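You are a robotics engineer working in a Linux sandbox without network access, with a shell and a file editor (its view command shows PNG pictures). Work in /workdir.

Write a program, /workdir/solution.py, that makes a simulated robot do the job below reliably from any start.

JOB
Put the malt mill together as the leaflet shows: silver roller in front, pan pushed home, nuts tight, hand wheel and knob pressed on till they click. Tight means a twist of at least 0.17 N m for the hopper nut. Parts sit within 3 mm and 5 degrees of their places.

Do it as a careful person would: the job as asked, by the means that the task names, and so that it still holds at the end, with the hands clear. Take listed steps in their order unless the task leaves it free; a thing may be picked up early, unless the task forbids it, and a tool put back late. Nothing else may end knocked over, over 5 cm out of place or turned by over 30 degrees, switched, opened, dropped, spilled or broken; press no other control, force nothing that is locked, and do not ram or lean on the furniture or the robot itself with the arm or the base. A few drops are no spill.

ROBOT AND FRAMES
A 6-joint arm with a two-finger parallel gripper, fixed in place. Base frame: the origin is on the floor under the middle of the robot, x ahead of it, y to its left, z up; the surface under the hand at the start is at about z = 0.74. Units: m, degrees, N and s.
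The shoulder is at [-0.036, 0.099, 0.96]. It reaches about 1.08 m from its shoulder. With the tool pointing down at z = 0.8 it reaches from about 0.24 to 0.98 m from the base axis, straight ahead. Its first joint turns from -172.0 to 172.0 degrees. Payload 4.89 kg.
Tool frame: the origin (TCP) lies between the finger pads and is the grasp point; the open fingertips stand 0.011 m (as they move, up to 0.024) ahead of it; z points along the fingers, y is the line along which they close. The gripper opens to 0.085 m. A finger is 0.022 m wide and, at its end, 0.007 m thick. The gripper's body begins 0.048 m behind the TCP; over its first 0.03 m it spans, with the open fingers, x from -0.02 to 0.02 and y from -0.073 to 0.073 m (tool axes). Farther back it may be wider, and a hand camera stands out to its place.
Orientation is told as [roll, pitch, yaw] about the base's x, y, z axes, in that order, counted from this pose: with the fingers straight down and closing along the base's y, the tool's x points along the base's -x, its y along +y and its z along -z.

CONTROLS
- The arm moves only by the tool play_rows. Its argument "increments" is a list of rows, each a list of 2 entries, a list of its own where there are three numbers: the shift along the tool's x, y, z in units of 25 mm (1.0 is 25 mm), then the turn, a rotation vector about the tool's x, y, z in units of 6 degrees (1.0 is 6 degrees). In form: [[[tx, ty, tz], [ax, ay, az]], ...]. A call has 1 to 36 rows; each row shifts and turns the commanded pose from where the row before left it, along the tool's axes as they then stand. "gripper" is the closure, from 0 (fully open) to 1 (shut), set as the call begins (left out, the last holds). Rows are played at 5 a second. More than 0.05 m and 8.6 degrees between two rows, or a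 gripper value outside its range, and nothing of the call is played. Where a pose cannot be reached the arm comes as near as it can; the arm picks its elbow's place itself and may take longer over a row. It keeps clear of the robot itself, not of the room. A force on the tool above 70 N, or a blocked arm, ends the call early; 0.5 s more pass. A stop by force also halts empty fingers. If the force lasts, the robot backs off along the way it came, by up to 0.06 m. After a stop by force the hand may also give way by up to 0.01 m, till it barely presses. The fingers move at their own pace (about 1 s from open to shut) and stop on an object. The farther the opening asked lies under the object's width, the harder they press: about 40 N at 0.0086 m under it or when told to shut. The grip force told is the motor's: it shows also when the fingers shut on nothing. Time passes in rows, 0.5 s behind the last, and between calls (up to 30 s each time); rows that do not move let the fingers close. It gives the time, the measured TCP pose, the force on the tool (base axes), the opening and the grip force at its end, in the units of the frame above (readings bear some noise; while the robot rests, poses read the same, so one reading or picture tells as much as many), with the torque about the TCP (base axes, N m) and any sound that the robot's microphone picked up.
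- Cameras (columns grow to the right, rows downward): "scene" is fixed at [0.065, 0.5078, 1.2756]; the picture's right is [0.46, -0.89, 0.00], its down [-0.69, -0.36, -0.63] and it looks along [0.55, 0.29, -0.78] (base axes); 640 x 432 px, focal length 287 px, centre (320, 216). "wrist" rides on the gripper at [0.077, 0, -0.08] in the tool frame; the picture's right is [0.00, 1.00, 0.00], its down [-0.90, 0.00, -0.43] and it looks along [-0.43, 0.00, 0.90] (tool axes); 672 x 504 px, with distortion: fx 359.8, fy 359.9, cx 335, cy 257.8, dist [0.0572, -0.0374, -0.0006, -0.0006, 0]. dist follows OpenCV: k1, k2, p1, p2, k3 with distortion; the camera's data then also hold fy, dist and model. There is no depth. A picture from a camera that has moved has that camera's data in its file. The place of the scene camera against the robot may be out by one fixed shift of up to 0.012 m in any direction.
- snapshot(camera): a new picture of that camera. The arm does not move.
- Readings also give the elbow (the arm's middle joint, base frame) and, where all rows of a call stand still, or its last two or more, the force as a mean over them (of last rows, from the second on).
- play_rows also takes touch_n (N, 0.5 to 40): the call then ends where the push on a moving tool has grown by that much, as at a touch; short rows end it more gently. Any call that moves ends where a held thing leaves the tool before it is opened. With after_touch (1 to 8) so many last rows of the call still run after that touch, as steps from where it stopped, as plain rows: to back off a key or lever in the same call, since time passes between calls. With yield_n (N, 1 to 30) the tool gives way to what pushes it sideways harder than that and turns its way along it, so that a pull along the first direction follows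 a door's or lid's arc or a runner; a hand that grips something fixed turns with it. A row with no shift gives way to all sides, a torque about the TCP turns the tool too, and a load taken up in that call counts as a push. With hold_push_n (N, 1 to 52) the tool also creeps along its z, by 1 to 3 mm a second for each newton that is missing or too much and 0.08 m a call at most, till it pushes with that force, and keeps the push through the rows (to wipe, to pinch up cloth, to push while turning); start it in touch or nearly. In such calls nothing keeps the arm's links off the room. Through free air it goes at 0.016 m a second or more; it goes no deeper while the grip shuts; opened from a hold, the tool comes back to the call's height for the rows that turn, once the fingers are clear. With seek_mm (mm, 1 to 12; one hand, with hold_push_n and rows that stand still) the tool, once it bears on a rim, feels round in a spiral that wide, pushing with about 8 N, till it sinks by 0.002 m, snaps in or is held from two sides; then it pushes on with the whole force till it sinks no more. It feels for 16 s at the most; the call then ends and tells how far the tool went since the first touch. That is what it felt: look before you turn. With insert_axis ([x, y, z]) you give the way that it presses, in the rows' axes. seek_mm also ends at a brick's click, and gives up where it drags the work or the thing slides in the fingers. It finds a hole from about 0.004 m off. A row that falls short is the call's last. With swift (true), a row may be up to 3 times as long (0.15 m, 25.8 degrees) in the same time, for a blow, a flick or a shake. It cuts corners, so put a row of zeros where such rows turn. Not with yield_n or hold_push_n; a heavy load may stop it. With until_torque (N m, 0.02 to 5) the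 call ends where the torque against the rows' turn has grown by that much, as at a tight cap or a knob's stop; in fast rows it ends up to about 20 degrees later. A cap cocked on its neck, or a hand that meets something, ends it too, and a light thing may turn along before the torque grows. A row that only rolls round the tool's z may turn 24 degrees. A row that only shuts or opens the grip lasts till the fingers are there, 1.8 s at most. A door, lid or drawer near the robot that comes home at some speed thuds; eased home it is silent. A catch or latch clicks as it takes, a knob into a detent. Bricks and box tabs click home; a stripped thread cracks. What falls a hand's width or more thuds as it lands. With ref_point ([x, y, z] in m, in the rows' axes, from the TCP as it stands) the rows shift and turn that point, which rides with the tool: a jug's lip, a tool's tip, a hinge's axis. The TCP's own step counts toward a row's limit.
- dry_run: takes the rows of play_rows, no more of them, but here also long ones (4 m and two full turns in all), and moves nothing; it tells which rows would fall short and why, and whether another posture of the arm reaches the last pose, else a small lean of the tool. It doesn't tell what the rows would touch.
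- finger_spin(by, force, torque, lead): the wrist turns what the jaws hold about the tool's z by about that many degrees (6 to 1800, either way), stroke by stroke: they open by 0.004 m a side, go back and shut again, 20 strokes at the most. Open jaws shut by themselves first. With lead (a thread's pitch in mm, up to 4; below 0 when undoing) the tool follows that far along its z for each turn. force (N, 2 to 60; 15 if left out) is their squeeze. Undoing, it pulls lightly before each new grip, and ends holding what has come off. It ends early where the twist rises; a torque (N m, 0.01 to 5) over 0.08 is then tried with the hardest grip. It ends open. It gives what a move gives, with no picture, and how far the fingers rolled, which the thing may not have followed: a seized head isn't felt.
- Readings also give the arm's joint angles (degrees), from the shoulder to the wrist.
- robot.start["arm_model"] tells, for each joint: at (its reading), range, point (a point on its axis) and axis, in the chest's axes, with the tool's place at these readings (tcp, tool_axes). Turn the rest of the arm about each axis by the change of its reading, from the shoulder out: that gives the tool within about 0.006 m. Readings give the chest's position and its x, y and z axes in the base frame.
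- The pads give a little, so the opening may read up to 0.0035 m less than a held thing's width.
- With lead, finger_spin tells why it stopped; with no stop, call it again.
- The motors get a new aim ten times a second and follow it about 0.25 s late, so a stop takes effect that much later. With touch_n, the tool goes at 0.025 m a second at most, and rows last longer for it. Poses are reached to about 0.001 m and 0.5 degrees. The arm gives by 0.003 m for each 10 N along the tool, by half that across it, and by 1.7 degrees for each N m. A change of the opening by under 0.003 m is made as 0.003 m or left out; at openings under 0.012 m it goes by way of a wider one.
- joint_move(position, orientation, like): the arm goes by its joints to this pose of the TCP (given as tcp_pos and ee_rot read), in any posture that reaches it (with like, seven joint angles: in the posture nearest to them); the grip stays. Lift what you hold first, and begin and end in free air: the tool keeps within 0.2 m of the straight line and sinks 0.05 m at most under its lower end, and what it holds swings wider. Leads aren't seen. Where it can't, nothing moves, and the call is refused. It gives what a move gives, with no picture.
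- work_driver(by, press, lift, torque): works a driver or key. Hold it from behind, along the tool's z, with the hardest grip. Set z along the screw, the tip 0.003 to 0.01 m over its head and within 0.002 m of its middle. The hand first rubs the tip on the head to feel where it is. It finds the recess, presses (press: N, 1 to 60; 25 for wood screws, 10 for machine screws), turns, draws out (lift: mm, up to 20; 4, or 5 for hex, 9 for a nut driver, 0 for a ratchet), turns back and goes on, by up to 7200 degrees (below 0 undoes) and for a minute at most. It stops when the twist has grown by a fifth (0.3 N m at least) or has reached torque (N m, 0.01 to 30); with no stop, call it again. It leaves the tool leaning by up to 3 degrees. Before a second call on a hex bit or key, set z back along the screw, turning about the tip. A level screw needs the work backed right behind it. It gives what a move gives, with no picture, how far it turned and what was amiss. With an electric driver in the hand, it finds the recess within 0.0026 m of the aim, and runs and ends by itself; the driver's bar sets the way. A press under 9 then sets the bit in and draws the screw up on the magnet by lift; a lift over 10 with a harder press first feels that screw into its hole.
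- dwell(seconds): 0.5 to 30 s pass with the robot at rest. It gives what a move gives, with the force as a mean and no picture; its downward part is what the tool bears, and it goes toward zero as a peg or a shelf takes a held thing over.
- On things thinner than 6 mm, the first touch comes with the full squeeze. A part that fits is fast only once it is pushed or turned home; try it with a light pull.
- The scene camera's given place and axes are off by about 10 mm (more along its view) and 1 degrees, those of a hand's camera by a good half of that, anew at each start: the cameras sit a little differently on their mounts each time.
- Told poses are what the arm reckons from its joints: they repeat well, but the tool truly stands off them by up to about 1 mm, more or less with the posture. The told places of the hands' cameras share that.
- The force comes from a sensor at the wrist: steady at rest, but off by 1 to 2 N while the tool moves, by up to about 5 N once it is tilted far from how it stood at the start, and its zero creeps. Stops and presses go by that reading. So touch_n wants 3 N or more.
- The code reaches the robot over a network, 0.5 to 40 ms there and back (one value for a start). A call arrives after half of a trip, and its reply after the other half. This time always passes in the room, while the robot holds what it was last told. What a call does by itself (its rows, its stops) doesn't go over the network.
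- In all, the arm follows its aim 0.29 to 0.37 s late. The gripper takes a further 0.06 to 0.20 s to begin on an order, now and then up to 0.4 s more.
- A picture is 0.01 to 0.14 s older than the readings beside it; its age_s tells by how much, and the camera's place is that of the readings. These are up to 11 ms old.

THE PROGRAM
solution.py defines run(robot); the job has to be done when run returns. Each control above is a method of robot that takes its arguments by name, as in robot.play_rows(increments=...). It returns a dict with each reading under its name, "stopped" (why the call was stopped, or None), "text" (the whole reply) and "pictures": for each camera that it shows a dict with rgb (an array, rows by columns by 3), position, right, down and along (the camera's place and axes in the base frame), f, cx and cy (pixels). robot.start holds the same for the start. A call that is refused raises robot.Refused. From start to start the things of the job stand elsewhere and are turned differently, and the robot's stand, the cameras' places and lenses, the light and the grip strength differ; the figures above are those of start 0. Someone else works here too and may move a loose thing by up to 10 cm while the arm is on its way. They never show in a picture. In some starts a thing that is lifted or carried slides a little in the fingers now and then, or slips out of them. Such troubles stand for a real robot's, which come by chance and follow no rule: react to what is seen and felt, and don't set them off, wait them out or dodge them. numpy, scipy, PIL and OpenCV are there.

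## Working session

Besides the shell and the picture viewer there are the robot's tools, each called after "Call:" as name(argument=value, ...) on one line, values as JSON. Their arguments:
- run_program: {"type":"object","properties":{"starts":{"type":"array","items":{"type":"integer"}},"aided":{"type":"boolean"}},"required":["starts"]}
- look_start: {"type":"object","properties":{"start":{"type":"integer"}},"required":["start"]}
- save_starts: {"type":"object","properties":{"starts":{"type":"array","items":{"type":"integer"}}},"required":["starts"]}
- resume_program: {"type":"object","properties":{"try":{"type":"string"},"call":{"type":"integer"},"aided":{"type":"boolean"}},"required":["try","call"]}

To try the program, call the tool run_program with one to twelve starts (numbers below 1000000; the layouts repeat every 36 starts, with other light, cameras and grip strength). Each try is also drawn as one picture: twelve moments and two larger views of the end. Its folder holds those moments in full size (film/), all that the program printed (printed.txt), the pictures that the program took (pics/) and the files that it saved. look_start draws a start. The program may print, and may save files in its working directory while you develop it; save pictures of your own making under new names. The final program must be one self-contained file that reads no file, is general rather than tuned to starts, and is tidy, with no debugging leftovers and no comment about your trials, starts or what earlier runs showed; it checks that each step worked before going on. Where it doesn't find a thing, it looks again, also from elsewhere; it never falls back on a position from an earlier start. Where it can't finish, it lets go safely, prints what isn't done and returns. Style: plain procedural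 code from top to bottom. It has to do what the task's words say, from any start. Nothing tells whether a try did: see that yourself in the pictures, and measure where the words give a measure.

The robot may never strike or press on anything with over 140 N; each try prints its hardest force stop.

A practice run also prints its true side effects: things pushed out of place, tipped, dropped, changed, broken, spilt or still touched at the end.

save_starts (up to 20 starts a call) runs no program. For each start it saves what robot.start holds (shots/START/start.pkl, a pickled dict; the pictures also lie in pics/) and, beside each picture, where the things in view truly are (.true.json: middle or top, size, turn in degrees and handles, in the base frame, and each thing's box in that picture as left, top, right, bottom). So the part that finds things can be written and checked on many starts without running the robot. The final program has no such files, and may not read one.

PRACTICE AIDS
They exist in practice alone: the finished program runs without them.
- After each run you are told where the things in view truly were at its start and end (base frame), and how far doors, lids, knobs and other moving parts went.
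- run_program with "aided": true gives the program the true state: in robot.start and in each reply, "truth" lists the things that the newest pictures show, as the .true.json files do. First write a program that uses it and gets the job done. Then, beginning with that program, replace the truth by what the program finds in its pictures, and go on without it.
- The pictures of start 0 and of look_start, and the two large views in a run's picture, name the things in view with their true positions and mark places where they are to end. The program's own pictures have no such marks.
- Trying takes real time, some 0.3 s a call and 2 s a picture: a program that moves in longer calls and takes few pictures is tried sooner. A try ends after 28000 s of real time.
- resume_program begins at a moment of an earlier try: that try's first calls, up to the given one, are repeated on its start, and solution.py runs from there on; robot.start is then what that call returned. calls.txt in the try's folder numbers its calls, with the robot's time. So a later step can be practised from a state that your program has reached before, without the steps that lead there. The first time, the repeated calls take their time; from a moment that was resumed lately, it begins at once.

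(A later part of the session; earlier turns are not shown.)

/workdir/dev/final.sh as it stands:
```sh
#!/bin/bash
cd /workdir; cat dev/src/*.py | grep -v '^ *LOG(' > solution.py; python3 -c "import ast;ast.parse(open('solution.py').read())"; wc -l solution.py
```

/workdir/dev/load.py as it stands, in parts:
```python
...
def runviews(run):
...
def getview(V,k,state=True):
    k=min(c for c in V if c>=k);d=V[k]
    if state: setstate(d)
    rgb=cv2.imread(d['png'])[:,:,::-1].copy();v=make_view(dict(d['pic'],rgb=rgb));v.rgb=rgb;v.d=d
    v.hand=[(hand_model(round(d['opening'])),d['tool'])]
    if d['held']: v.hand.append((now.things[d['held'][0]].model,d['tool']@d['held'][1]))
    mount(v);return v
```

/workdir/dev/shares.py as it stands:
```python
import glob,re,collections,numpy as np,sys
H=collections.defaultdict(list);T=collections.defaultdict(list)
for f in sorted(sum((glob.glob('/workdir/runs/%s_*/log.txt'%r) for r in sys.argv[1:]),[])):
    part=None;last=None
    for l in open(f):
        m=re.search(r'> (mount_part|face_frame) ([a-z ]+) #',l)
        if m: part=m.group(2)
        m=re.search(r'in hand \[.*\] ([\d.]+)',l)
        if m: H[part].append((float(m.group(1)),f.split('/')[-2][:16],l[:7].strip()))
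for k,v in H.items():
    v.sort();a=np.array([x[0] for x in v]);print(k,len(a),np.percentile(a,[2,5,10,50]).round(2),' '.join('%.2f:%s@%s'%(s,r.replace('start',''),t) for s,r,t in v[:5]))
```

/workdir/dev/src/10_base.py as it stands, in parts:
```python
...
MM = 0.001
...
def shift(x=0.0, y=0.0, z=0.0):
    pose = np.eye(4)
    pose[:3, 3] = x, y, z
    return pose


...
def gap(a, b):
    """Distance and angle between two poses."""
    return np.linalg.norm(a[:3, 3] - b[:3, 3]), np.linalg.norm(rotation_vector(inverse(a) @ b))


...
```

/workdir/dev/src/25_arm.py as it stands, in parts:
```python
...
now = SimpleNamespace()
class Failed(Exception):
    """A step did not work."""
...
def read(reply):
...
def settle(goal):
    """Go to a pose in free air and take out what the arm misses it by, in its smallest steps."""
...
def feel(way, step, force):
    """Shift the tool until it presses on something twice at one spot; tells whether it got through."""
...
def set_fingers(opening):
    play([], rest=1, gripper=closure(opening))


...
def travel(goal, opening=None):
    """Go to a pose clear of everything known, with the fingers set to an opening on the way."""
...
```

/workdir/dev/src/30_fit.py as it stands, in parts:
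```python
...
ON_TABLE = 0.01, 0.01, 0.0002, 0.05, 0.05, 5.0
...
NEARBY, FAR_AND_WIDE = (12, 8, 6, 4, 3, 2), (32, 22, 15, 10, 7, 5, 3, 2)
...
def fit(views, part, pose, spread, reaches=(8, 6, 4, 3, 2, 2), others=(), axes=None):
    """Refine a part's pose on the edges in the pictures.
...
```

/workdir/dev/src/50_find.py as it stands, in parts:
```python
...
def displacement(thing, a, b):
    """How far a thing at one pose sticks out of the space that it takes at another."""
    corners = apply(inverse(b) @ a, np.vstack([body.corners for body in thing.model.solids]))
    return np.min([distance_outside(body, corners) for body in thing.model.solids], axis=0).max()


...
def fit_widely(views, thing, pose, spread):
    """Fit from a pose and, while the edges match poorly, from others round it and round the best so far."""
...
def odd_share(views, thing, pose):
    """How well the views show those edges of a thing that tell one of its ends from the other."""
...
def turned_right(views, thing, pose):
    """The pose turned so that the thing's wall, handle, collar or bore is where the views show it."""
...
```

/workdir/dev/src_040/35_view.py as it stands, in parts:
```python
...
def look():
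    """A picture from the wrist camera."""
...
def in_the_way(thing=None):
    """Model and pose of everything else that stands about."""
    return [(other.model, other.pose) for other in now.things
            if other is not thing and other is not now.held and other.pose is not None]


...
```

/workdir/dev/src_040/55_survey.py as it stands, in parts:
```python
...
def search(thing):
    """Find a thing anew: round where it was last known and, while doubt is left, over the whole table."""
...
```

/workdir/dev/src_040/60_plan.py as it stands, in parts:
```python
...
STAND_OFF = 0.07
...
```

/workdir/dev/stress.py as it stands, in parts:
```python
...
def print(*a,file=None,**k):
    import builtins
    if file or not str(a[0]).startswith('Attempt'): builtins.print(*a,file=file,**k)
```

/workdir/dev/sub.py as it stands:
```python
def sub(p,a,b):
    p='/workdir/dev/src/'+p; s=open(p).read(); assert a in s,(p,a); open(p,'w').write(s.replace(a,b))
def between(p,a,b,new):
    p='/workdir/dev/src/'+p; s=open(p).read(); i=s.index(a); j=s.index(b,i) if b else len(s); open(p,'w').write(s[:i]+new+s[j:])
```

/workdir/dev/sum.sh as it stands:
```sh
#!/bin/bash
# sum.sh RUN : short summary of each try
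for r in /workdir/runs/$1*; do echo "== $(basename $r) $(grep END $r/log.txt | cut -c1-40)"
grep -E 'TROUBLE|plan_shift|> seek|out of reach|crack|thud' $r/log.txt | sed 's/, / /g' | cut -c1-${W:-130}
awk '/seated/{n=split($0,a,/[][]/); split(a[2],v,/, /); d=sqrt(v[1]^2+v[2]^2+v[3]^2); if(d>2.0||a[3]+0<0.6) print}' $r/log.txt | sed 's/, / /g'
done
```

View /workdir/dev/v.png

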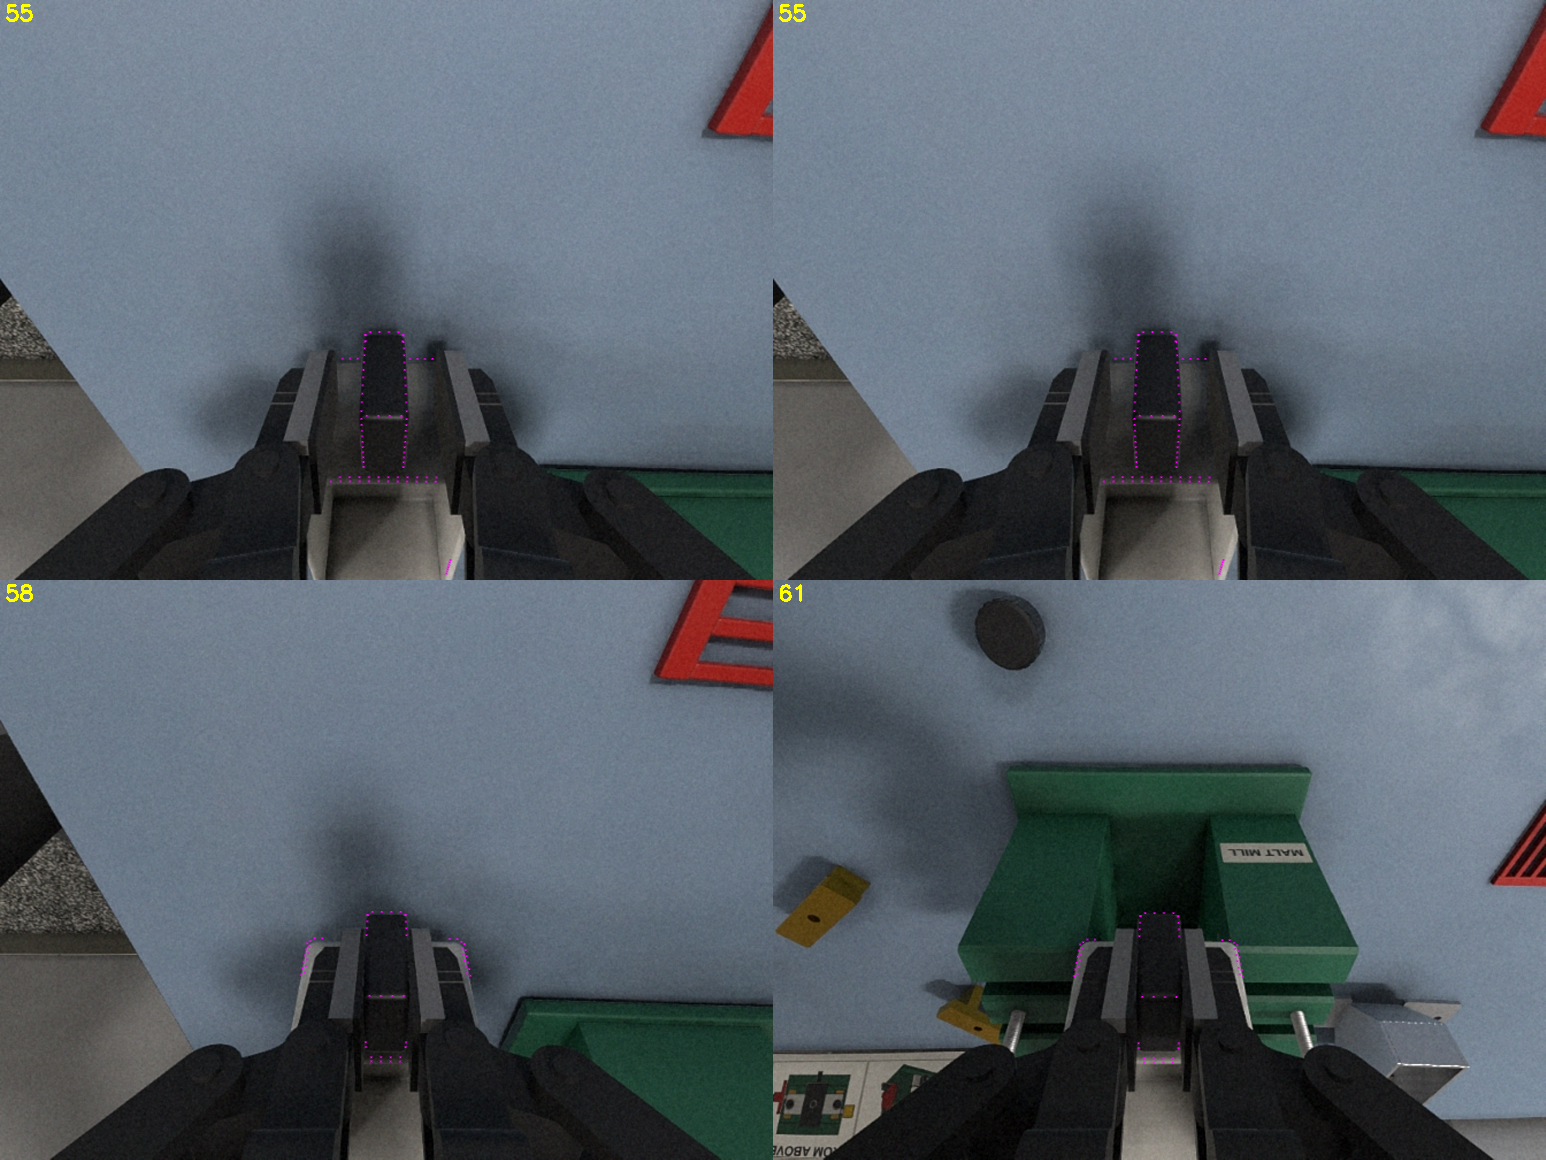

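```bash
cd /workdir && python3 - <<'E'
exec(open('dev/sub.py').read())
between('70_steps.py','def take(plan)','    set_fingers(grasp.width - 10)','''def reach_for(thing, grasp):
    """Bring the open fingers round a thing, looking at it from a little way off and again once there."""
    now.tried = [thing.pose @ grasp.pose]
    travel(thing.pose @ grasp.pose @ shift(z=-STAND_OFF), grasp.opening)
    views = [look()]
    pose, share = fit_widely(views, thing, thing.pose, ON_TABLE)
    if share < 0.4 or displacement(thing, pose, thing.pose) > 0.025:
        raise Failed('the %s is not where it was' % thing.name)
    if odd_share(views, thing, turned_right(views, thing, pose)) > odd_share(views, thing, pose) + 0.3:
        raise Failed('the %s is turned another way' % thing.name)
    thing.pose = pose
    settle(thing.pose @ grasp.pose @ shift(z=-0.04))
    if not feel(0.04 * now.aim[:3, 2], 0.004, 8):
        raise Failed('the fingers met something on their way to the %s' % thing.name)
    views = [look()]
    share = fit(views, thing.model, thing.pose, ON_TABLE, (4, 3, 2), in_the_way(thing))[1]
    pose, better = fit(views, thing.model, thing.pose, ON_TABLE, NEARBY, in_the_way(thing))
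    if better > max(share + 0.25, 0.7):
        thing.pose = pose
    elif share < 0.35:
        raise Failed('the %s is not between the fingers' % thing.name)


def take(plan):
    """Grasp a thing as planned and lift it a little."""
    thing, grasp = plan.thing, plan.grasp
    thing.pose = plan.origin
    reach_for(thing, grasp)
''')
E
sed -n '/^def take/,/^def release/p' dev/src/70_steps.py
cat > dev/f3.py <<'E'
# first looks that were judged 'not where it was': what does the wide fit make of them?
exec(open('/workdir/dev/load.py').read())
import re
for folder in sorted(glob.glob('/workdir/runs/03[589]_*')+glob.glob('/workdir/runs/04[01]_*')):
    lines=open(folder+'/log.txt').read().split('\n');V=None
    for j,l in enumerate(lines):
        m=re.search(r'TROUBLE ([a-z ]+) \[.*the ([a-z ]+) is not where it was',l)
        if not m or m.group(2)=='mill': continue
        V=V or runviews(folder.split('/')[-1]+'/')
        c=int(re.search(r'#(\d+) look',[x for x in lines[:j] if x.endswith(' look')][-1]).group(1));v=getview(V,c)
        t=min((t for t in now.things if t.name==m.group(2) and t.pose is not None),key=lambda t:gap(t.pose,now.tool)[0])
        p,s=fit_widely([v],t,t.pose,ON_TABLE);print(folder.split('/')[-1],c,t.name,'%.2f %.1f'%(s,displacement(t,p,t.pose)/MM))
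E
python3 dev/f3.py
```

```text
def take(plan):
    """Grasp a thing as planned and lift it a little."""
    thing, grasp = plan.thing, plan.grasp
    thing.pose = plan.origin
    reach_for(thing, grasp)
    set_fingers(grasp.width - 10)
    if abs(now.opening + 1 - grasp.width) > 3.5:
        set_fingers(grasp.opening)
        raise Failed('the fingers missed the %s' % thing.name)
    now.held, now.grasp, now.in_hand = thing, grasp, squeezed(inverse(now.tool) @ thing.pose, grasp)
    if not feel(0.025 * EZ, 0.005, 40 if thing is now.frame else 14) and not fingers_empty():
        release()
        raise Failed('the %s is stuck' % thing.name)
    check_hold(look())


def release():
035_start48 71 black roller 0.81 7.0
035_start63 460 lid 0.85 8.3
038_start75 50 pan 0.21 25.2
039_start84 73 black roller 0.70 6.6
040_start119 48 pan 0.18 4.5
040_start122 132 keeper 0.17 35.6
040_start124 499 lid 0.36 0.9
040_start97 488 knob 0.34 15.6
041_start939104 542 hand wheel 0.25 12.6
```

```bash
cd /workdir && python3 - <<'E'
exec(open('dev/sub.py').read())
sub('70_steps.py','if share < 0.4 or displacement','if share < 0.5 or displacement')
E
cp -r dev/src dev/src_042; dev/build.sh dev/dbg.py; (OMP_NUM_THREADS=1 python3 dev/sim.py 0 3 & OMP_NUM_THREADS=1 python3 dev/sim.py 3 6; wait)
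python3 -c "
import random;random.seed(6)
print([36*random.randrange(30,27000)+l for l in (1,3,5,7,9,12,14,16,19,22,27,34)])"
```

```text
2299 solution.py
0 ok takes 15 cpu 19 h 56 r 0.69 
3 ok takes 14 cpu 21 h 42 r 0.67 
4 ok takes 14 cpu 14 h 64 r 0.75 
1 ok takes 15 cpu 17 h -53 r 0.70 
5 ok takes 15 cpu 22 h -61 r 0.71 
2 ok takes 16 cpu 25 h 46 r 0.77 
[936937, 677955, 970673, 96127, 573237, 900228, 309686, 44512, 1603, 172822, 782991, 692926]
```

Call:
run_program(starts=[936937,677955,970673,96127,573237,900228,309686,44512,1603,172822,782991,692926])

```text
start 936937: the program ran to its end; ended at 1264 s after 589 calls; force stops 0; side effects: none; picture: runs/042_start936937/film.png
truly, at the start (base frame, m): mill frame middle [0.508, 0.567, 0.808], turned 134.0 degrees; grist pan middle [0.257, 0.656, 0.761], turned -42.0 degrees; drive roller middle [0.615, 0.36, 0.762], turned -146.0 degrees; idle roller middle [0.67, 0.425, 0.762], turned -146.0 degrees; bearing keeper middle [0.378, 0.482, 0.755], turned -26.0 degrees; bearing keeper middle [0.642, 0.208, 0.755], turned 123.0 degrees; malt hopper middle [0.533, 0.814, 0.777], turned -169.0 degrees; finger guard middle [0.15, 0.715, 0.751], turned 98.0 degrees; hopper lid middle [0.102, 0.886, 0.753], turned 139.0 degrees; hopper nut middle [0.392, 0.616, 0.752], turned 149.0 degrees; hopper nut middle [0.44, 0.441, 0.752], turned -70.0 degrees; hand wheel middle [0.546, 0.281, 0.76], turned -146.0 degrees; roller knob middle [0.316, 0.786, 0.753], turned -116.0 degrees
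truly, at the end (base frame, m): mill frame middle [0.528, 0.567, 0.808], turned -40.0 degrees; grist pan middle [0.518, 0.555, 0.773], turned -40.0 degrees; drive roller middle [0.526, 0.547, 0.825], turned 51.0 degrees; idle roller middle [0.53, 0.586, 0.825], turned -130.0 degrees; bearing keeper middle [0.479, 0.607, 0.846], turned -40.0 degrees; bearing keeper middle [0.577, 0.527, 0.846], turned 140.0 degrees; malt hopper middle [0.528, 0.567, 0.898], turned 141.0 degrees; hopper lid middle [0.528, 0.567, 0.942], turned 141.0 degrees; hopper nut middle [0.478, 0.607, 0.877], turned 42.0 degrees; hopper nut middle [0.577, 0.526, 0.877], turned 2.0 degrees; hand wheel middle [0.598, 0.488, 0.825], turned -130.0 degrees; roller knob middle [0.463, 0.641, 0.825], turned 50.0 degrees
Attempt 1 with the hopper: the fingers met something on their way to the hopper.
The mill is assembled.

start 677955: the program ran to its end; ended at 1219 s after 582 calls; force stops 0; side effects: none; picture: runs/042_start677955/film.png
truly, at the start (base frame, m): mill frame middle [0.47, 0.543, 0.808], turned -98.0 degrees; grist pan middle [0.218, 0.564, 0.761], turned 153.0 degrees; drive roller middle [0.596, 0.328, 0.762], turned -160.0 degrees; idle roller middle [0.666, 0.377, 0.762], turned -160.0 degrees; bearing keeper middle [0.395, 0.372, 0.755], turned 49.0 degrees; bearing keeper middle [0.325, 0.348, 0.755], turned 57.0 degrees; malt hopper middle [0.3, 0.782, 0.777], turned -149.0 degrees; finger guard middle [0.091, 0.623, 0.751], turned 44.0 degrees; hopper lid middle [0.111, 0.737, 0.753], turned -65.0 degrees; hopper nut middle [0.263, 0.499, 0.752], turned 159.0 degrees; hopper nut middle [0.296, 0.45, 0.752], turned 154.0 degrees; hand wheel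 middle [0.45, 0.27, 0.76], turned 166.0 degrees; roller knob middle [0.196, 0.883, 0.753], turned -122.0 degrees
truly, at the end (base frame, m): mill frame middle [0.471, 0.544, 0.808], turned -37.0 degrees; grist pan middle [0.463, 0.531, 0.773], turned -37.0 degrees; drive roller middle [0.469, 0.524, 0.825], turned 53.0 degrees; idle roller middle [0.472, 0.563, 0.825], turned -127.0 degrees; bearing keeper middle [0.523, 0.505, 0.846], turned 143.0 degrees; bearing keeper middle [0.42, 0.583, 0.846], turned 143.0 degrees; malt hopper middle [0.471, 0.544, 0.898], turned 143.0 degrees; hopper lid middle [0.472, 0.545, 0.942], turned -37.0 degrees; hopper nut middle [0.42, 0.582, 0.877], turned 40.0 degrees; hopper nut middle [0.522, 0.505, 0.877], turned -143.0 degrees; hand wheel middle [0.544, 0.467, 0.825], turned -128.0 degrees; roller knob middle [0.403, 0.615, 0.825], turned 53.0 degrees
Attempt 1 with the guard: the arm was stopped on its way: stopped in row 21: the held thing left the tool; the commanded pose is now the measured one.
Attempt 1 with the knob: the arm was stopped on its way: stopped in row 23: the held thing left the tool; the commanded pose is now the measured one.
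Attempt 1 with the hand wheel: the hand wheel is not where it was.
The mill is assembled.

start 970673: the program ran to its end; ended at 1039 s after 521 calls; force stops 0; side effects: none; picture: runs/042_start970673/film.png
truly, at the start (base frame, m): mill frame middle [0.391, 0.636, 0.808], turned 37.0 degrees; grist pan middle [0.241, 0.73, 0.761], turned -168.0 degrees; drive roller middle [0.551, 0.43, 0.762], turned -146.0 degrees; idle roller middle [0.606, 0.494, 0.762], turned -146.0 degrees; bearing keeper middle [0.464, 0.387, 0.755], turned 140.0 degrees; bearing keeper middle [0.398, 0.338, 0.755], turned 59.0 degrees; malt hopper middle [0.366, 0.829, 0.777], turned 46.0 degrees; finger guard middle [0.2, 0.849, 0.751], turned -40.0 degrees; hopper lid middle [0.024, 0.846, 0.753], turned 165.0 degrees; hopper nut middle [0.316, 0.512, 0.752], turned 111.0 degrees; hopper nut middle [0.404, 0.434, 0.752], turned -44.0 degrees; hand wheel middle [0.524, 0.303, 0.76], turned 61.0 degrees; roller knob middle [0.307, 0.929, 0.753], turned -102.0 degrees; roller rest middle [0.578, 0.462, 0.745], turned -56.0 degrees
truly, at the end (base frame, m): mill frame middle [0.39, 0.616, 0.808], turned -28.0 degrees; grist pan middle [0.384, 0.603, 0.773], turned -28.0 degrees; drive roller middle [0.392, 0.596, 0.825], turned 62.0 degrees; idle roller middle [0.389, 0.636, 0.825], turned -118.0 degrees; bearing keeper middle [0.447, 0.586, 0.846], turned 152.0 degrees; bearing keeper middle [0.334, 0.647, 0.846], turned 152.0 degrees; malt hopper middle [0.39, 0.616, 0.898], turned -28.0 degrees; hopper lid middle [0.391, 0.616, 0.942], turned 152.0 degrees; hopper nut middle [0.334, 0.647, 0.877], turned -1.0 degrees; hopper nut middle [0.447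, 0.586, 0.877], turned 43.0 degrees; hand wheel middle [0.474, 0.552, 0.825], turned -118.0 degrees; roller knob middle [0.313, 0.677, 0.825], turned 62.0 degrees
The mill is assembled.

start 96127: the program ran to its end; ended at 1114 s after 537 calls; force stops 0; side effects: none; picture: runs/042_start96127/film.png
truly, at the start (base frame, m): mill frame middle [0.437, 0.584, 0.808], turned 120.0 degrees; grist pan middle [0.189, 0.523, 0.761], turned -17.0 degrees; drive roller middle [0.599, 0.333, 0.762], turned -134.0 degrees; idle roller middle [0.639, 0.408, 0.762], turned -134.0 degrees; bearing keeper middle [0.379, 0.264, 0.755], turned -110.0 degrees; bearing keeper middle [0.282, 0.495, 0.755], turned -37.0 degrees; malt hopper middle [0.35, 0.85, 0.777], turned 17.0 degrees; finger guard middle [0.244, 0.717, 0.751], turned 48.0 degrees; hopper lid middle [0.137, 0.793, 0.753], turned -71.0 degrees; hopper nut middle [0.235, 0.423, 0.752], turned 134.0 degrees; hopper nut middle [0.274, 0.394, 0.752], turned 101.0 degrees; hand wheel middle [0.563, 0.172, 0.76], turned 50.0 degrees; roller knob middle [0.081, 0.704, 0.753], turned 143.0 degrees; roller rest middle [0.619, 0.37, 0.745], turned -44.0 degrees
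truly, at the end (base frame, m): mill frame middle [0.438, 0.584, 0.808], turned -32.0 degrees; grist pan middle [0.43, 0.571, 0.773], turned -32.0 degrees; drive roller middle [0.438, 0.564, 0.825], turned 58.0 degrees; idle roller middle [0.438, 0.603, 0.825], turned -123.0 degrees; bearing keeper middle [0.385, 0.618, 0.846], turned -33.0 degrees; bearing keeper middle [0.492, 0.549, 0.846], turned -33.0 degrees; malt hopper middle [0.438, 0.584, 0.898], turned -32.0 degrees; hopper lid middle [0.438, 0.583, 0.942], turned -33.0 degrees; hopper nut middle [0.492, 0.549, 0.877], turned -164.0 degrees; hopper nut middle [0.384, 0.618, 0.877], turned 29.0 degrees; hand wheel middle [0.517, 0.513, 0.825], turned -123.0 degrees; roller knob middle [0.365, 0.65, 0.825], turned 57.0 degrees
Attempt 1 with the pan: the pan is not between the fingers.
The mill is assembled.

start 573237: the program ran to its end; ended at 1096 s after 518 calls; force stops 0; side effects: none; picture: runs/042_start573237/film.png
truly, at the start (base frame, m): mill frame middle [0.39, 0.537, 0.808], turned -86.0 degrees; grist pan middle [0.145, 0.611, 0.761], turned -20.0 degrees; drive roller middle [0.543, 0.355, 0.762], turned -150.0 degrees; idle roller middle [0.602, 0.416, 0.762], turned -150.0 degrees; bearing keeper middle [0.379, 0.326, 0.755], turned 83.0 degrees; bearing keeper middle [0.639, 0.257, 0.755], turned 139.0 degrees; malt hopper middle [0.235, 0.734, 0.777], turned -54.0 degrees; finger guard middle [-0.076, 0.779, 0.751], turned -171.0 degrees; hopper lid middle [0.14, 0.863, 0.753], turned -53.0 degrees; hopper nut middle [0.249, 0.386, 0.752], turned 116.0 degrees; hopper nut middle [0.309, 0.372, 0.752], turned -30.0 degrees; hand wheel middle [0.471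, 0.229, 0.76], turned -92.0 degrees; roller knob middle [0.047, 0.728, 0.753], turned 130.0 degrees
truly, at the end (base frame, m): mill frame middle [0.392, 0.536, 0.808], turned -32.0 degrees; grist pan middle [0.384, 0.523, 0.773], turned -32.0 degrees; drive roller middle [0.392, 0.516, 0.825], turned 58.0 degrees; bearing keeper middle [0.338, 0.57, 0.846], turned 148.0 degrees; bearing keeper middle [0.446, 0.502, 0.846], turned 148.0 degrees; malt hopper middle [0.393, 0.537, 0.898], turned -32.0 degrees; hopper lid middle [0.393, 0.536, 0.942], turned -32.0 degrees; hopper nut middle [0.338, 0.57, 0.877], turned 10.0 degrees; hopper nut middle [0.447, 0.502, 0.877], turned 44.0 degrees; hand wheel middle [0.472, 0.467, 0.825], turned -123.0 degrees; roller knob middle [0.318, 0.601, 0.825], turned 58.0 degrees; roller rest middle [0.572, 0.386, 0.745], turned -59.0 degrees
Attempt 1 with the keeper: the keeper is not between the fingers.
The mill is assembled.

start 900228: the program ran to its end; ended at 1222 s after 597 calls; force stops 0; side effects: none; picture: runs/042_start900228/film.png
truly, at the start (base frame, m): mill frame middle [0.487, 0.627, 0.808], turned 126.0 degrees; grist pan middle [0.229, 0.644, 0.761], turned 91.0 degrees; drive roller middle [0.611, 0.448, 0.762], turned -142.0 degrees; idle roller middle [0.661, 0.517, 0.762], turned -142.0 degrees; bearing keeper middle [0.442, 0.421, 0.755], turned -165.0 degrees; bearing keeper middle [0.536, 0.383, 0.755], turned 40.0 degrees; malt hopper middle [0.378, 0.854, 0.777], turned 134.0 degrees; finger guard middle [0.103, 0.689, 0.751], turned 117.0 degrees; hopper lid middle [0.082, 0.861, 0.753], turned 48.0 degrees; hopper nut middle [0.372, 0.567, 0.752], turned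 177.0 degrees; hopper nut middle [0.324, 0.491, 0.752], turned -122.0 degrees; hand wheel middle [0.601, 0.252, 0.76], turned -176.0 degrees; roller knob middle [0.217, 0.976, 0.753], turned 3.0 degrees
truly, at the end (base frame, m): mill frame middle [0.487, 0.627, 0.808], turned -34.0 degrees; grist pan middle [0.478, 0.614, 0.773], turned -35.0 degrees; drive roller middle [0.486, 0.607, 0.825], turned 56.0 degrees; idle roller middle [0.487, 0.646, 0.825], turned -124.0 degrees; bearing keeper middle [0.434, 0.663, 0.846], turned 146.0 degrees; bearing keeper middle [0.539, 0.592, 0.846], turned 146.0 degrees; malt hopper middle [0.487, 0.627, 0.898], turned 146.0 degrees; hopper lid middle [0.487, 0.626, 0.942], turned -34.0 degrees; hopper nut middle [0.54, 0.591, 0.877], turned -119.0 degrees; hopper nut middle [0.434, 0.663, 0.877], turned 128.0 degrees; hand wheel middle [0.564, 0.555, 0.825], turned -126.0 degrees; roller knob middle [0.415, 0.695, 0.825], turned 56.0 degrees
Attempt 1 with the keeper: the arm was stopped on its way: stopped in row 10: the held thing left the tool; the commanded pose is now the measured one.
Attempt 2 with the keeper: the keeper is not between the fingers.
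The mill is assembled.

start 309686: the program ran to its end; ended at 1178 s after 564 calls; force stops 0; side effects: none; picture: runs/042_start309686/film.png
truly, at the start (base frame, m): mill frame middle [0.528, 0.554, 0.808], turned -136.0 degrees; grist pan middle [0.244, 0.504, 0.761], turned -50.0 degrees; drive roller middle [0.668, 0.374, 0.762], turned -136.0 degrees; idle roller middle [0.711, 0.447, 0.762], turned -136.0 degrees; bearing keeper middle [0.4, 0.451, 0.755], turned 82.0 degrees; bearing keeper middle [0.37, 0.545, 0.755], turned -132.0 degrees; malt hopper middle [0.361, 0.757, 0.777], turned 0.0 degrees; finger guard middle [0.178, 0.774, 0.751], turned 114.0 degrees; hopper lid middle [0.006, 0.851, 0.753], turned -28.0 degrees; hopper nut middle [0.329, 0.615, 0.752], turned -127.0 degrees; hopper nut middle [0.346, 0.375, 0.752], turned 100.0 degrees; hand wheel middle [0.572, 0.22, 0.76], turned -58.0 degrees; roller knob middle [0.073, 0.722, 0.753], turned 82.0 degrees
truly, at the end (base frame, m): mill frame middle [0.508, 0.574, 0.808], turned -53.0 degrees; grist pan middle [0.496, 0.566, 0.773], turned -53.0 degrees; drive roller middle [0.502, 0.556, 0.825], turned 37.0 degrees; idle roller middle [0.515, 0.592, 0.825], turned -143.0 degrees; bearing keeper middle [0.548, 0.523, 0.846], turned 127.0 degrees; bearing keeper middle [0.47, 0.625, 0.846], turned -53.0 degrees; malt hopper middle [0.509, 0.574, 0.898], turned -53.0 degrees; hopper lid middle [0.509, 0.573, 0.942], turned -53.0 degrees; hopper nut middle [0.47, 0.625, 0.877], turned 93.0 degrees; hopper nut middle [0.547, 0.523, 0.877], turned 165.0 degrees; hand wheel middle [0.558, 0.481, 0.825], turned 39.0 degrees; roller knob middle [0.462, 0.661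, 0.825], turned 37.0 degrees
Attempt 1 with the silver roller: the arm was stopped on its way: stopped in row 11: the held thing left the tool; the commanded pose is now the measured one.
Attempt 1 with the keeper: the keeper slipped out of the fingers.
The mill is assembled.

start 44512: the program ran to its end; ended at 1124 s after 555 calls; force stops 0; side effects: none; picture: runs/042_start44512/film.png
truly, at the start (base frame, m): mill frame middle [0.537, 0.645, 0.808], turned -54.0 degrees; grist pan middle [0.25, 0.663, 0.761], turned 11.0 degrees; drive roller middle [0.665, 0.411, 0.762], turned -152.0 degrees; idle roller middle [0.726, 0.47, 0.762], turned -152.0 degrees; bearing keeper middle [0.674, 0.6, 0.755], turned 149.0 degrees; bearing keeper middle [0.51, 0.417, 0.755], turned -124.0 degrees; malt hopper middle [0.305, 0.938, 0.777], turned 83.0 degrees; finger guard middle [0.44, 0.547, 0.751], turned -136.0 degrees; hopper lid middle [0.414, 0.754, 0.753], turned 53.0 degrees; hopper nut middle [0.309, 0.563, 0.752], turned 119.0 degrees; hopper nut middle [0.348, 0.475, 0.752], turned 154.0 degrees; hand wheel middle [0.602, 0.3, 0.76], turned -19.0 degrees; roller knob middle [0.075, 0.815, 0.753], turned -127.0 degrees; roller rest middle [0.695, 0.44, 0.745], turned -61.0 degrees
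truly, at the end (base frame, m): mill frame middle [0.516, 0.626, 0.808], turned -36.0 degrees; grist pan middle [0.507, 0.614, 0.773], turned -37.0 degrees; drive roller middle [0.515, 0.607, 0.825], turned 54.0 degrees; idle roller middle [0.517, 0.646, 0.825], turned -126.0 degrees; bearing keeper middle [0.465, 0.664, 0.846], turned 144.0 degrees; bearing keeper middle [0.567, 0.589, 0.846], turned -36.0 degrees; malt hopper middle [0.516, 0.626, 0.898], turned 144.0 degrees; hopper lid middle [0.517, 0.626, 0.942], turned -36.0 degrees; hopper nut middle [0.567, 0.589, 0.877], turned 174.0 degrees; hopper nut middle [0.464, 0.664, 0.877], turned 48.0 degrees; hand wheel middle [0.59, 0.552, 0.825], turned 55.0 degrees; roller knob middle [0.447, 0.697, 0.825], turned -126.0 degrees
Attempt 1 with the guard: the guard is not where it was.
The mill is assembled.

start 1603: the program ran to its end; ended at 1441 s after 688 calls; force stops 0; side effects: none; picture: runs/042_start1603/film.png
truly, at the start (base frame, m): mill frame middle [0.529, 0.596, 0.808], turned 158.0 degrees; grist pan middle [0.275, 0.598, 0.761], turned -41.0 degrees; drive roller middle [0.71, 0.454, 0.762], turned -157.0 degrees; idle roller middle [0.776, 0.508, 0.762], turned -157.0 degrees; bearing keeper middle [0.531, 0.405, 0.755], turned 57.0 degrees; bearing keeper middle [0.515, 0.327, 0.755], turned 101.0 degrees; malt hopper middle [0.578, 0.854, 0.777], turned -121.0 degrees; finger guard middle [0.276, 0.944, 0.751], turned 150.0 degrees; hopper lid middle [0.175, 0.785, 0.753], turned -78.0 degrees; hopper nut middle [0.348, 0.571, 0.752], turned -162.0 degrees; hopper nut middle [0.437, 0.484, 0.752], turned 1.0 degrees; hand wheel middle [0.655, 0.292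, 0.76], turned -131.0 degrees; roller knob middle [0.408, 0.8, 0.753], turned -55.0 degrees
truly, at the end (base frame, m): mill frame middle [0.508, 0.576, 0.808], turned -38.0 degrees; grist pan middle [0.499, 0.564, 0.773], turned -38.0 degrees; drive roller middle [0.506, 0.557, 0.825], turned 52.0 degrees; idle roller middle [0.51, 0.596, 0.825], turned -128.0 degrees; bearing keeper middle [0.458, 0.616, 0.846], turned 142.0 degrees; bearing keeper middle [0.559, 0.537, 0.846], turned 142.0 degrees; malt hopper middle [0.509, 0.577, 0.898], turned -38.0 degrees; hopper lid middle [0.509, 0.577, 0.942], turned -38.0 degrees; hopper nut middle [0.558, 0.537, 0.877], turned -103.0 degrees; hopper nut middle [0.458, 0.616, 0.877], turned -108.0 degrees; hand wheel middle [0.58, 0.499, 0.825], turned 54.0 degrees; roller knob middle [0.441, 0.649, 0.825], turned -128.0 degrees
Attempt 1 with the pan: the arm was stopped on its way: stopped in row 6: the held thing left the tool; the commanded pose is now the measured one.
Attempt 1 with the keeper: the keeper is not between the fingers.
Attempt 1 with the knob: the arm was stopped on its way: stopped in row 18: the held thing left the tool; the commanded pose is now the measured one.
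The mill is assembled.

start 172822: the program ran to its end; ended at 1324 s after 623 calls; force stops 0; side effects: none; picture: runs/042_start172822/film.png
truly, at the start (base frame, m): mill frame middle [0.549, 0.566, 0.808], turned -36.0 degrees; grist pan middle [0.424, 0.656, 0.761], turned -32.0 degrees; drive roller middle [0.747, 0.436, 0.762], turned -130.0 degrees; idle roller middle [0.781, 0.514, 0.762], turned -130.0 degrees; bearing keeper middle [0.461, 0.379, 0.755], turned 158.0 degrees; bearing keeper middle [0.619, 0.196, 0.755], turned -169.0 degrees; malt hopper middle [0.571, 0.789, 0.777], turned -22.0 degrees; finger guard middle [0.413, 0.918, 0.751], turned 30.0 degrees; hopper lid middle [0.217, 0.801, 0.753], turned 156.0 degrees; hopper nut middle [0.385, 0.549, 0.752], turned 123.0 degrees; hopper nut middle [0.356, 0.506, 0.752], turned 128.0 degrees; hand wheel middle [0.648, 0.295, 0.76], turned -54.0 degrees; roller knob middle [0.354, 0.755, 0.753], turned 124.0 degrees
truly, at the end (base frame, m): mill frame middle [0.549, 0.566, 0.808], turned -36.0 degrees; grist pan middle [0.54, 0.554, 0.773], turned -36.0 degrees; drive roller middle [0.548, 0.547, 0.825], turned 54.0 degrees; idle roller middle [0.55, 0.586, 0.825], turned -126.0 degrees; bearing keeper middle [0.498, 0.604, 0.846], turned 144.0 degrees; bearing keeper middle [0.601, 0.529, 0.846], turned -36.0 degrees; malt hopper middle [0.55, 0.566, 0.898], turned -36.0 degrees; hopper lid middle [0.55, 0.566, 0.942], turned 144.0 degrees; hopper nut middle [0.498, 0.604, 0.877], turned 5.0 degrees; hopper nut middle [0.601, 0.529, 0.877], turned -165.0 degrees; hand wheel middle [0.624, 0.492, 0.825], turned -132.0 degrees; roller knob middle [0.48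, 0.636, 0.825], turned -126.0 degrees
Attempt 1 with the hopper: the fingers met something on their way to the hopper.
The mill is assembled.

start 782991: the program ran to its end; ended at 1245 s after 617 calls; force stops 0; side effects: none; picture: runs/042_start782991/film.png
truly, at the start (base frame, m): mill frame middle [0.347, 0.555, 0.808], turned -48.0 degrees; grist pan middle [0.143, 0.575, 0.761], turned 49.0 degrees; drive roller middle [0.588, 0.356, 0.762], turned -112.0 degrees; idle roller middle [0.598, 0.441, 0.762], turned -112.0 degrees; bearing keeper middle [0.357, 0.375, 0.755], turned 125.0 degrees; bearing keeper middle [0.428, 0.3, 0.755], turned 7.0 degrees; malt hopper middle [0.214, 0.723, 0.777], turned -35.0 degrees; finger guard middle [-0.036, 0.799, 0.751], turned -142.0 degrees; hopper lid middle [0.42, 0.76, 0.753], turned 131.0 degrees; hopper nut middle [0.197, 0.461, 0.752], turned 155.0 degrees; hopper nut middle [0.438, 0.386, 0.752], turned 145.0 degrees; hand wheel middle [0.467, 0.192, 0.76], turned -77.0 degrees; roller knob middle [0.141, 0.904, 0.753], turned -32.0 degrees
truly, at the end (base frame, m): mill frame middle [0.347, 0.555, 0.808], turned -48.0 degrees; grist pan middle [0.336, 0.544, 0.773], turned -48.0 degrees; drive roller middle [0.341, 0.535, 0.825], turned 42.0 degrees; bearing keeper middle [0.304, 0.602, 0.846], turned 132.0 degrees; bearing keeper middle [0.39, 0.508, 0.846], turned -48.0 degrees; malt hopper middle [0.347, 0.555, 0.898], turned -48.0 degrees; hopper lid middle [0.347, 0.556, 0.942], turned 133.0 degrees; hopper nut middle [0.304, 0.602, 0.877], turned 15.0 degrees; hopper nut middle [0.39, 0.507, 0.877], turned -143.0 degrees; hand wheel middle [0.404, 0.466, 0.825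], turned 42.0 degrees; roller knob middle [0.294, 0.637, 0.825], turned 42.0 degrees
Attempt 1 with the guard: the arm was stopped on its way: stopped in row 28: the held thing left the tool; the commanded pose is now the measured one.
Attempt 1 with the knob: the arm was stopped on its way: stopped in row 13: the held thing left the tool; the commanded pose is now the measured one.
Attempt 1 with the hand wheel: the arm was stopped on its way: stopped in row 6: the held thing left the tool; the commanded pose is now the measured one.
The mill is assembled.

start 692926: the program ran to its end; ended at 1152 s after 542 calls; force stops 0; side effects: none; picture: runs/042_start692926/film.png
truly, at the start (base frame, m): mill frame middle [0.557, 0.623, 0.808], turned -8.0 degrees; grist pan middle [0.329, 0.59, 0.761], turned -44.0 degrees; drive roller middle [0.772, 0.412, 0.762], turned -150.0 degrees; idle roller middle [0.832, 0.472, 0.762], turned -150.0 degrees; bearing keeper middle [0.492, 0.303, 0.755], turned -123.0 degrees; bearing keeper middle [0.628, 0.404, 0.755], turned 171.0 degrees; malt hopper middle [0.447, 0.82, 0.777], turned -40.0 degrees; finger guard middle [0.38, 0.722, 0.751], turned 80.0 degrees; hopper lid middle [0.168, 0.9, 0.753], turned 94.0 degrees; hopper nut middle [0.431, 0.455, 0.752], turned -165.0 degrees; hopper nut middle [0.459, 0.388, 0.752], turned 111.0 degrees; hand wheel middle [0.643, 0.285, 0.76], turned 150.0 degrees; roller knob middle [0.208, 0.675, 0.753], turned -31.0 degrees
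truly, at the end (base frame, m): mill frame middle [0.516, 0.543, 0.808], turned -40.0 degrees; grist pan middle [0.506, 0.532, 0.773], turned -40.0 degrees; drive roller middle [0.514, 0.524, 0.825], turned 50.0 degrees; idle roller middle [0.518, 0.562, 0.825], turned 50.0 degrees; bearing keeper middle [0.467, 0.585, 0.846], turned -40.0 degrees; bearing keeper middle [0.565, 0.503, 0.846], turned 140.0 degrees; malt hopper middle [0.517, 0.543, 0.898], turned -40.0 degrees; hopper lid middle [0.517, 0.543, 0.942], turned -40.0 degrees; hopper nut middle [0.565, 0.502, 0.877], turned -100.0 degrees; hopper nut middle [0.467, 0.584, 0.877], turned 12.0 degrees; hand wheel middle [0.586, 0.464, 0.825], turned -130.0 degrees; roller knob middle [0.452, 0.618, 0.825], turned -130.0 degrees
The mill is assembled.
```

View /workdir/runs/042_start782991/film.png

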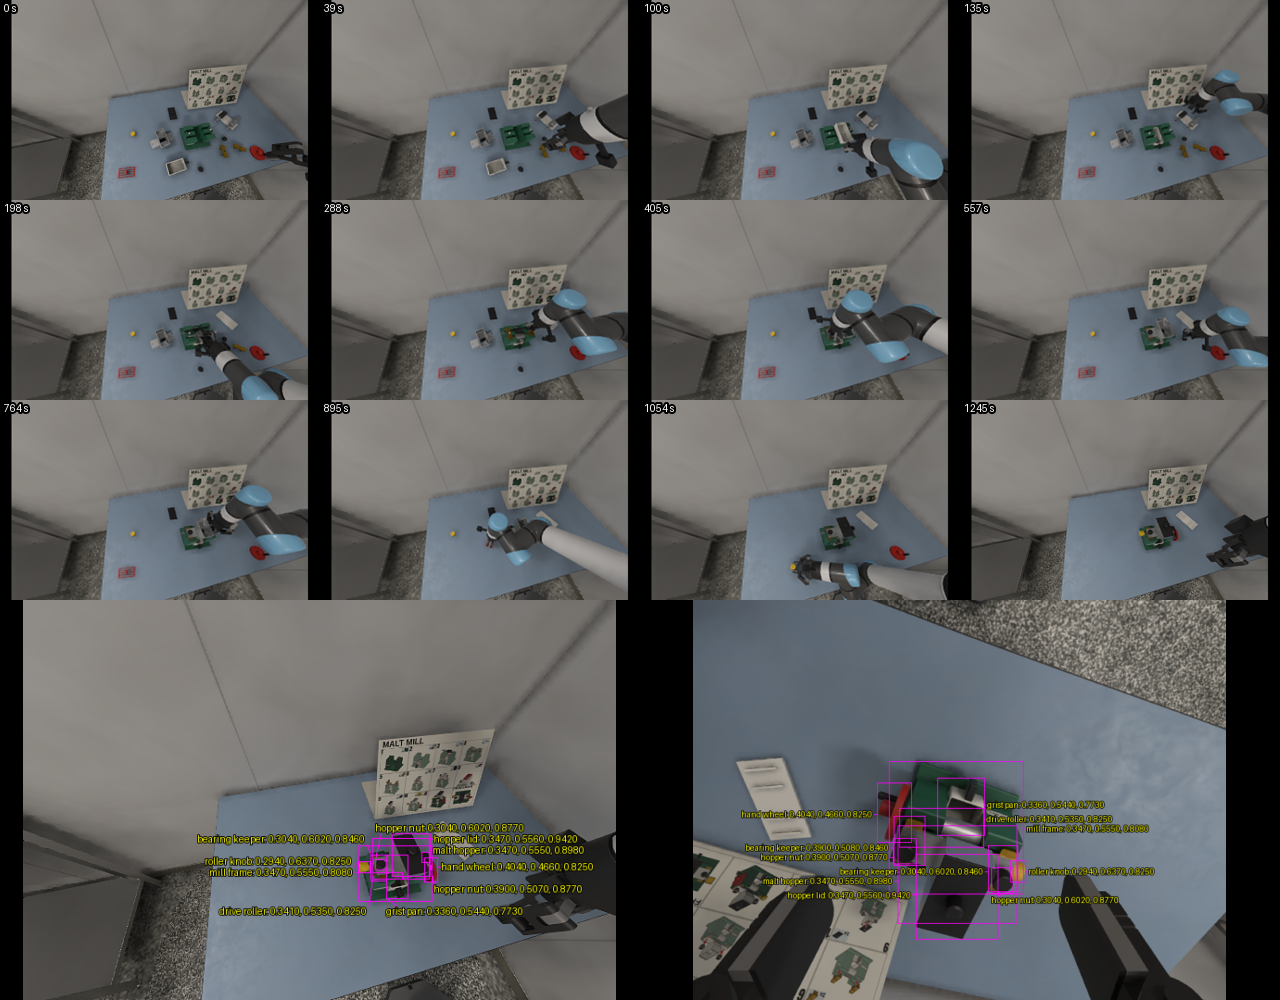

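```bash
cd /workdir; dev/sum.sh 042 | grep -v "plan_shift" | cut -c1-110; python3 dev/shares.py 042 | cut -c1-130; grep -h twists runs/04[012]*/log.txt | python3 -c "
import sys,numpy as np
v=[eval(l.split('twists')[1]) for l in sys.stdin]
m=[max(np.convolve(x,np.ones(3)/3,'valid')) for x in v]
print(len(m),np.histogram(m,[0,.06,.17,.22,.295,.35,.5,2])[0])"
```

```text
== 042_start1603 1441.2 END cpu 194 #688 mount [-5.4, -1.
 144.8 TROUBLE pan [-200.0 -184.0 163.0]  in row 6: the held thing left the tool; the commanded pose is now th
 394.3 TROUBLE keeper [161.0 -191.0 47.0] the keeper is not between the fingers
1257.4 TROUBLE knob [-182.0 70.0 83.0]  in row 18: the held thing left the tool; the commanded pose is now the
== 042_start172822 1324.0 END cpu 205 #623 mount [2.2, 0.4,
 414.0 TROUBLE hopper [-171.0 118.0 89.0] the fingers met something on their way to the hopper
== 042_start309686 1178.2 END cpu 111 #564 mount [-5.2, -1.
 258.2 TROUBLE silver roller [224.0 -98.0 84.0]  in row 11: the held thing left the tool; the commanded pose i
 379.1 TROUBLE keeper [-60.0 -127.0 73.0] the keeper slipped out of the fingers
== 042_start44512 1123.6 END cpu 99 #555 mount [-5.7, -5.9
 926.3 TROUBLE guard [-12.0 -110.0 101.0] the guard is not where it was
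== 042_start573237 1096.3 END cpu 76 #518 mount [4.2, -2.7,
 263.3 TROUBLE keeper [100.0 -185.0 49.0] the keeper is not between the fingers
== 042_start677955 1219.0 END cpu 101 #582 mount [-4.7, 1.5
 900.3 TROUBLE guard [-147.0 -35.0 139.0]  in row 21: the held thing left the tool; the commanded pose is now 
1041.2 TROUBLE knob [-134.0 17.0 129.0]  in row 23: the held thing left the tool; the commanded pose is now th
1120.6 TROUBLE hand wheel [206.0 -206.0 84.0] the hand wheel is not where it was
== 042_start692926 1151.7 END cpu 95 #542 mount [2.5, 3.6, 
== 042_start782991 1244.8 END cpu 113 #617 mount [5.6, -1.7
 836.2 #437 36 {} F [1.1 -0.1 -0.4] w 0.0 stopped in row 28: the held thing left the tool; the commanded pose 
 836.2 TROUBLE guard [-140.0 5.0 171.0]  in row 28: the held thing left the tool; the commanded pose is now th
 981.3 TROUBLE knob [-336.0 74.0 87.0]  in row 13: the held thing left the tool; the commanded pose is now the
1147.7 TROUBLE hand wheel [328.0 -132.0 94.0]  in row 6: the held thing left the tool; the commanded pose is n
== 042_start900228 1221.7 END cpu 141 #597 mount [3.5, 5.0,
 304.4 TROUBLE keeper [48.0 -114.0 108.0]  in row 10: the held thing left the tool; the commanded pose is now 
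 348.5 TROUBLE keeper [63.0 -150.0 48.0] the keeper is not between the fingers
1113.6 > seek #546 cpu 136
== 042_start936937 1263.5 END cpu 221 #589 mount [3.2, -0.7
 438.2 TROUBLE hopper [-181.0 116.0 88.0] the fingers met something on their way to the hopper
== 042_start96127 1113.7 END cpu 96 #537 mount [-1.4, -0.1
 138.4 TROUBLE pan [-162.0 -238.0 40.0] the pan is not between the fingers
== 042_start970673 1038.6 END cpu 75 #521 mount [-1.5, -1.5
frame 10 [0.69 0.71 0.73 0.77] 0.68:042_970673@98.1 0.74:042_44512@101.8 0.74:042_96127@97.0 0.76:042_936937@94.8 0.77:042_573237@
pan 26 [0.66 0.67 0.68 0.75] 0.65:042_782991@100.3 0.67:042_1603@221.4 0.67:042_309686@137.5 0.70:042_782991@92.8 0.71:042_573237@
black roller 24 [0.81 0.83 0.83 0.9 ] 0.79:042_782991@145.2 0.83:042_172822@168.8 0.83:042_936937@196.4 0.84:042_692926@185.5 0.85
silver roller 25 [0.74 0.76 0.76 0.83] 0.73:042_172822@222.6 0.76:042_900228@262.9 0.76:042_96127@320.0 0.77:042_44512@240.5 0.77:
keeper 50 [0.91 0.93 0.94 0.96] 0.90:042_970673@346.0 0.91:042_900228@405.1 0.92:042_172822@302.1 0.94:042_1603@454.7 0.94:042_172
hopper 31 [0.74 0.76 0.79 0.86] 0.70:042_1603@484.1 0.76:042_782991@305.4 0.77:042_782991@311.8 0.79:042_900228@469.5 0.79:042_970
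nut 48 [0.78 0.79 0.8  0.84] 0.77:042_573237@685.2 0.78:042_96127@691.9 0.79:042_1603@605.9 0.79:042_44512@457.1 0.80:042_44512@68
guard 29 [0.73 0.75 0.78 0.86] 0.71:042_172822@1042.8 0.74:042_900228@1047.1 0.76:042_172822@1108.7 0.79:042_782991@909.3 0.80:042
lid 28 [0.64 0.69 0.76 0.86] 0.62:042_1603@1227.1 0.66:042_96127@1011.0 0.75:042_96127@1007.5 0.77:042_900228@1096.4 0.79:042_9612
knob 30 [0.74 0.74 0.79 0.87] 0.73:042_782991@1034.7 0.74:042_782991@1116.0 0.75:042_172822@1193.7 0.79:042_936937@1196.6 0.81:042
hand wheel 27 [0.7  0.72 0.73 0.83] 0.68:042_900228@1199.7 0.72:042_692926@1127.7 0.72:042_782991@1220.5 0.73:042_573237@1072.2 0.
76 [ 0  0  0  3 71  2  0]
```

```bash
cd /workdir && grep -B14 -A9 "> seek" runs/042_start900228/log.txt | grep -v "look$\|odd" | cut -c1-150; cat dev/ssum.sh
```

```text
1093.1    fit lid [0.4, 0.5, -0.3, -0.0, 0.0, -0.2] 0.78
1093.1    fit lid [0.4, 0.5, -0.3, -0.0, 0.0, -0.1] 0.81
1096.4 #539 6 {'touch_n': 14.0} F [-0.1, 0.1, -1.1] w 17.6  
1096.4    tight [0.5, 0.5, -0.7, 0.0, 0.0, -0.0] 0.77
1096.4    in hand [0.5, 0.5, -0.7, 0.0, 0.0, -0.0] 0.77
1096.4 > line_up #540 cpu 135
1107.2    fit hopper [-0.3, 0.6, 0.1, 0.0, -0.0, -0.7] 0.66
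1107.2    tight [0.7, 0.1, -0.7, 0.0, 0.0, -0.0] 0.87
1107.2    in hand [0.7, 0.1, -0.7, 0.0, 0.0, -0.0] 0.87
1113.6 #546 17 {'touch_n': 12.0} F [1.3, 2.3, 9.2] w 18.0  
1113.6 way [-0.0, -0.2, -2.6]
1113.6 > seek #546 cpu 136
1121.3 #547 2 {'seek_mm': 3.0, 'hold_push_n': 10.0, 'insert_axis': [-0.0, 0.0, 1.0]} F [1.0, 1.7, 0.9] w 18.0 stopped in row 2: it sank and bears agai
1122.6 #548 3 {'touch_n': 12.0} F [0.8, 1.4, 3.9] w 18.0  
1122.6 way [-1.4, 0.2, 0.8]
1122.6 > release #548 cpu 136
1125.6    fit hopper [0.1, -0.3, 0.0, -0.0, 0.0, 0.5] 0.72
1125.6 seated lid [1.0, -0.9, -0.4, -0.3, 0.2, -0.0] 0.87
1125.6 > mount_part knob #551 cpu 137
1125.6 plan knob 2.84
#!/bin/bash
# ssum.sh RUN : compact story of each try
for r in /workdir/runs/$1*; do echo "== $(basename $r | cut -d_ -f2) $(grep END $r/log.txt | cut -c1-28) $(grep -E 'Stopped|assembled|Error' $r/printed.txt | tail -1)"
grep -E 'TROUBLE|FOUND|SHIFT|> seek|crack|examined|DROP' $r/log.txt | grep -v 'dropped$' | cut -c8- | sed -E 's/, / /g; s/\.0([] ])/\1/g; s/ in row [0-9]+: the held thing left.*/LEFT/; s/^FOUND [a-z ]+/@/; s/^SHIFT [a-z ]+ w/sh/; s/ to tilt /->/; s/ tilt /t/; s/TROUBLE ([a-z ]+) \[[^]]*\]/!\1:/; s/^DROP ([a-z ]+) .*/\n\1/; s/ cpu.*//; s/^examined ([a-z ]+) [0-9] \[[^]]*\] ([0-9.]+) \[[^]]*\]/ex \1 \2/' | tr '\n' '|' | sed 's/||/\n/g; s/|/ /g' | sed -E "s/![a-z ]+: the hand cannot get at the [a-z]+( roller| wheel)?/NOGET/g" | cut -c1-${W:-420}; echo; done
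```

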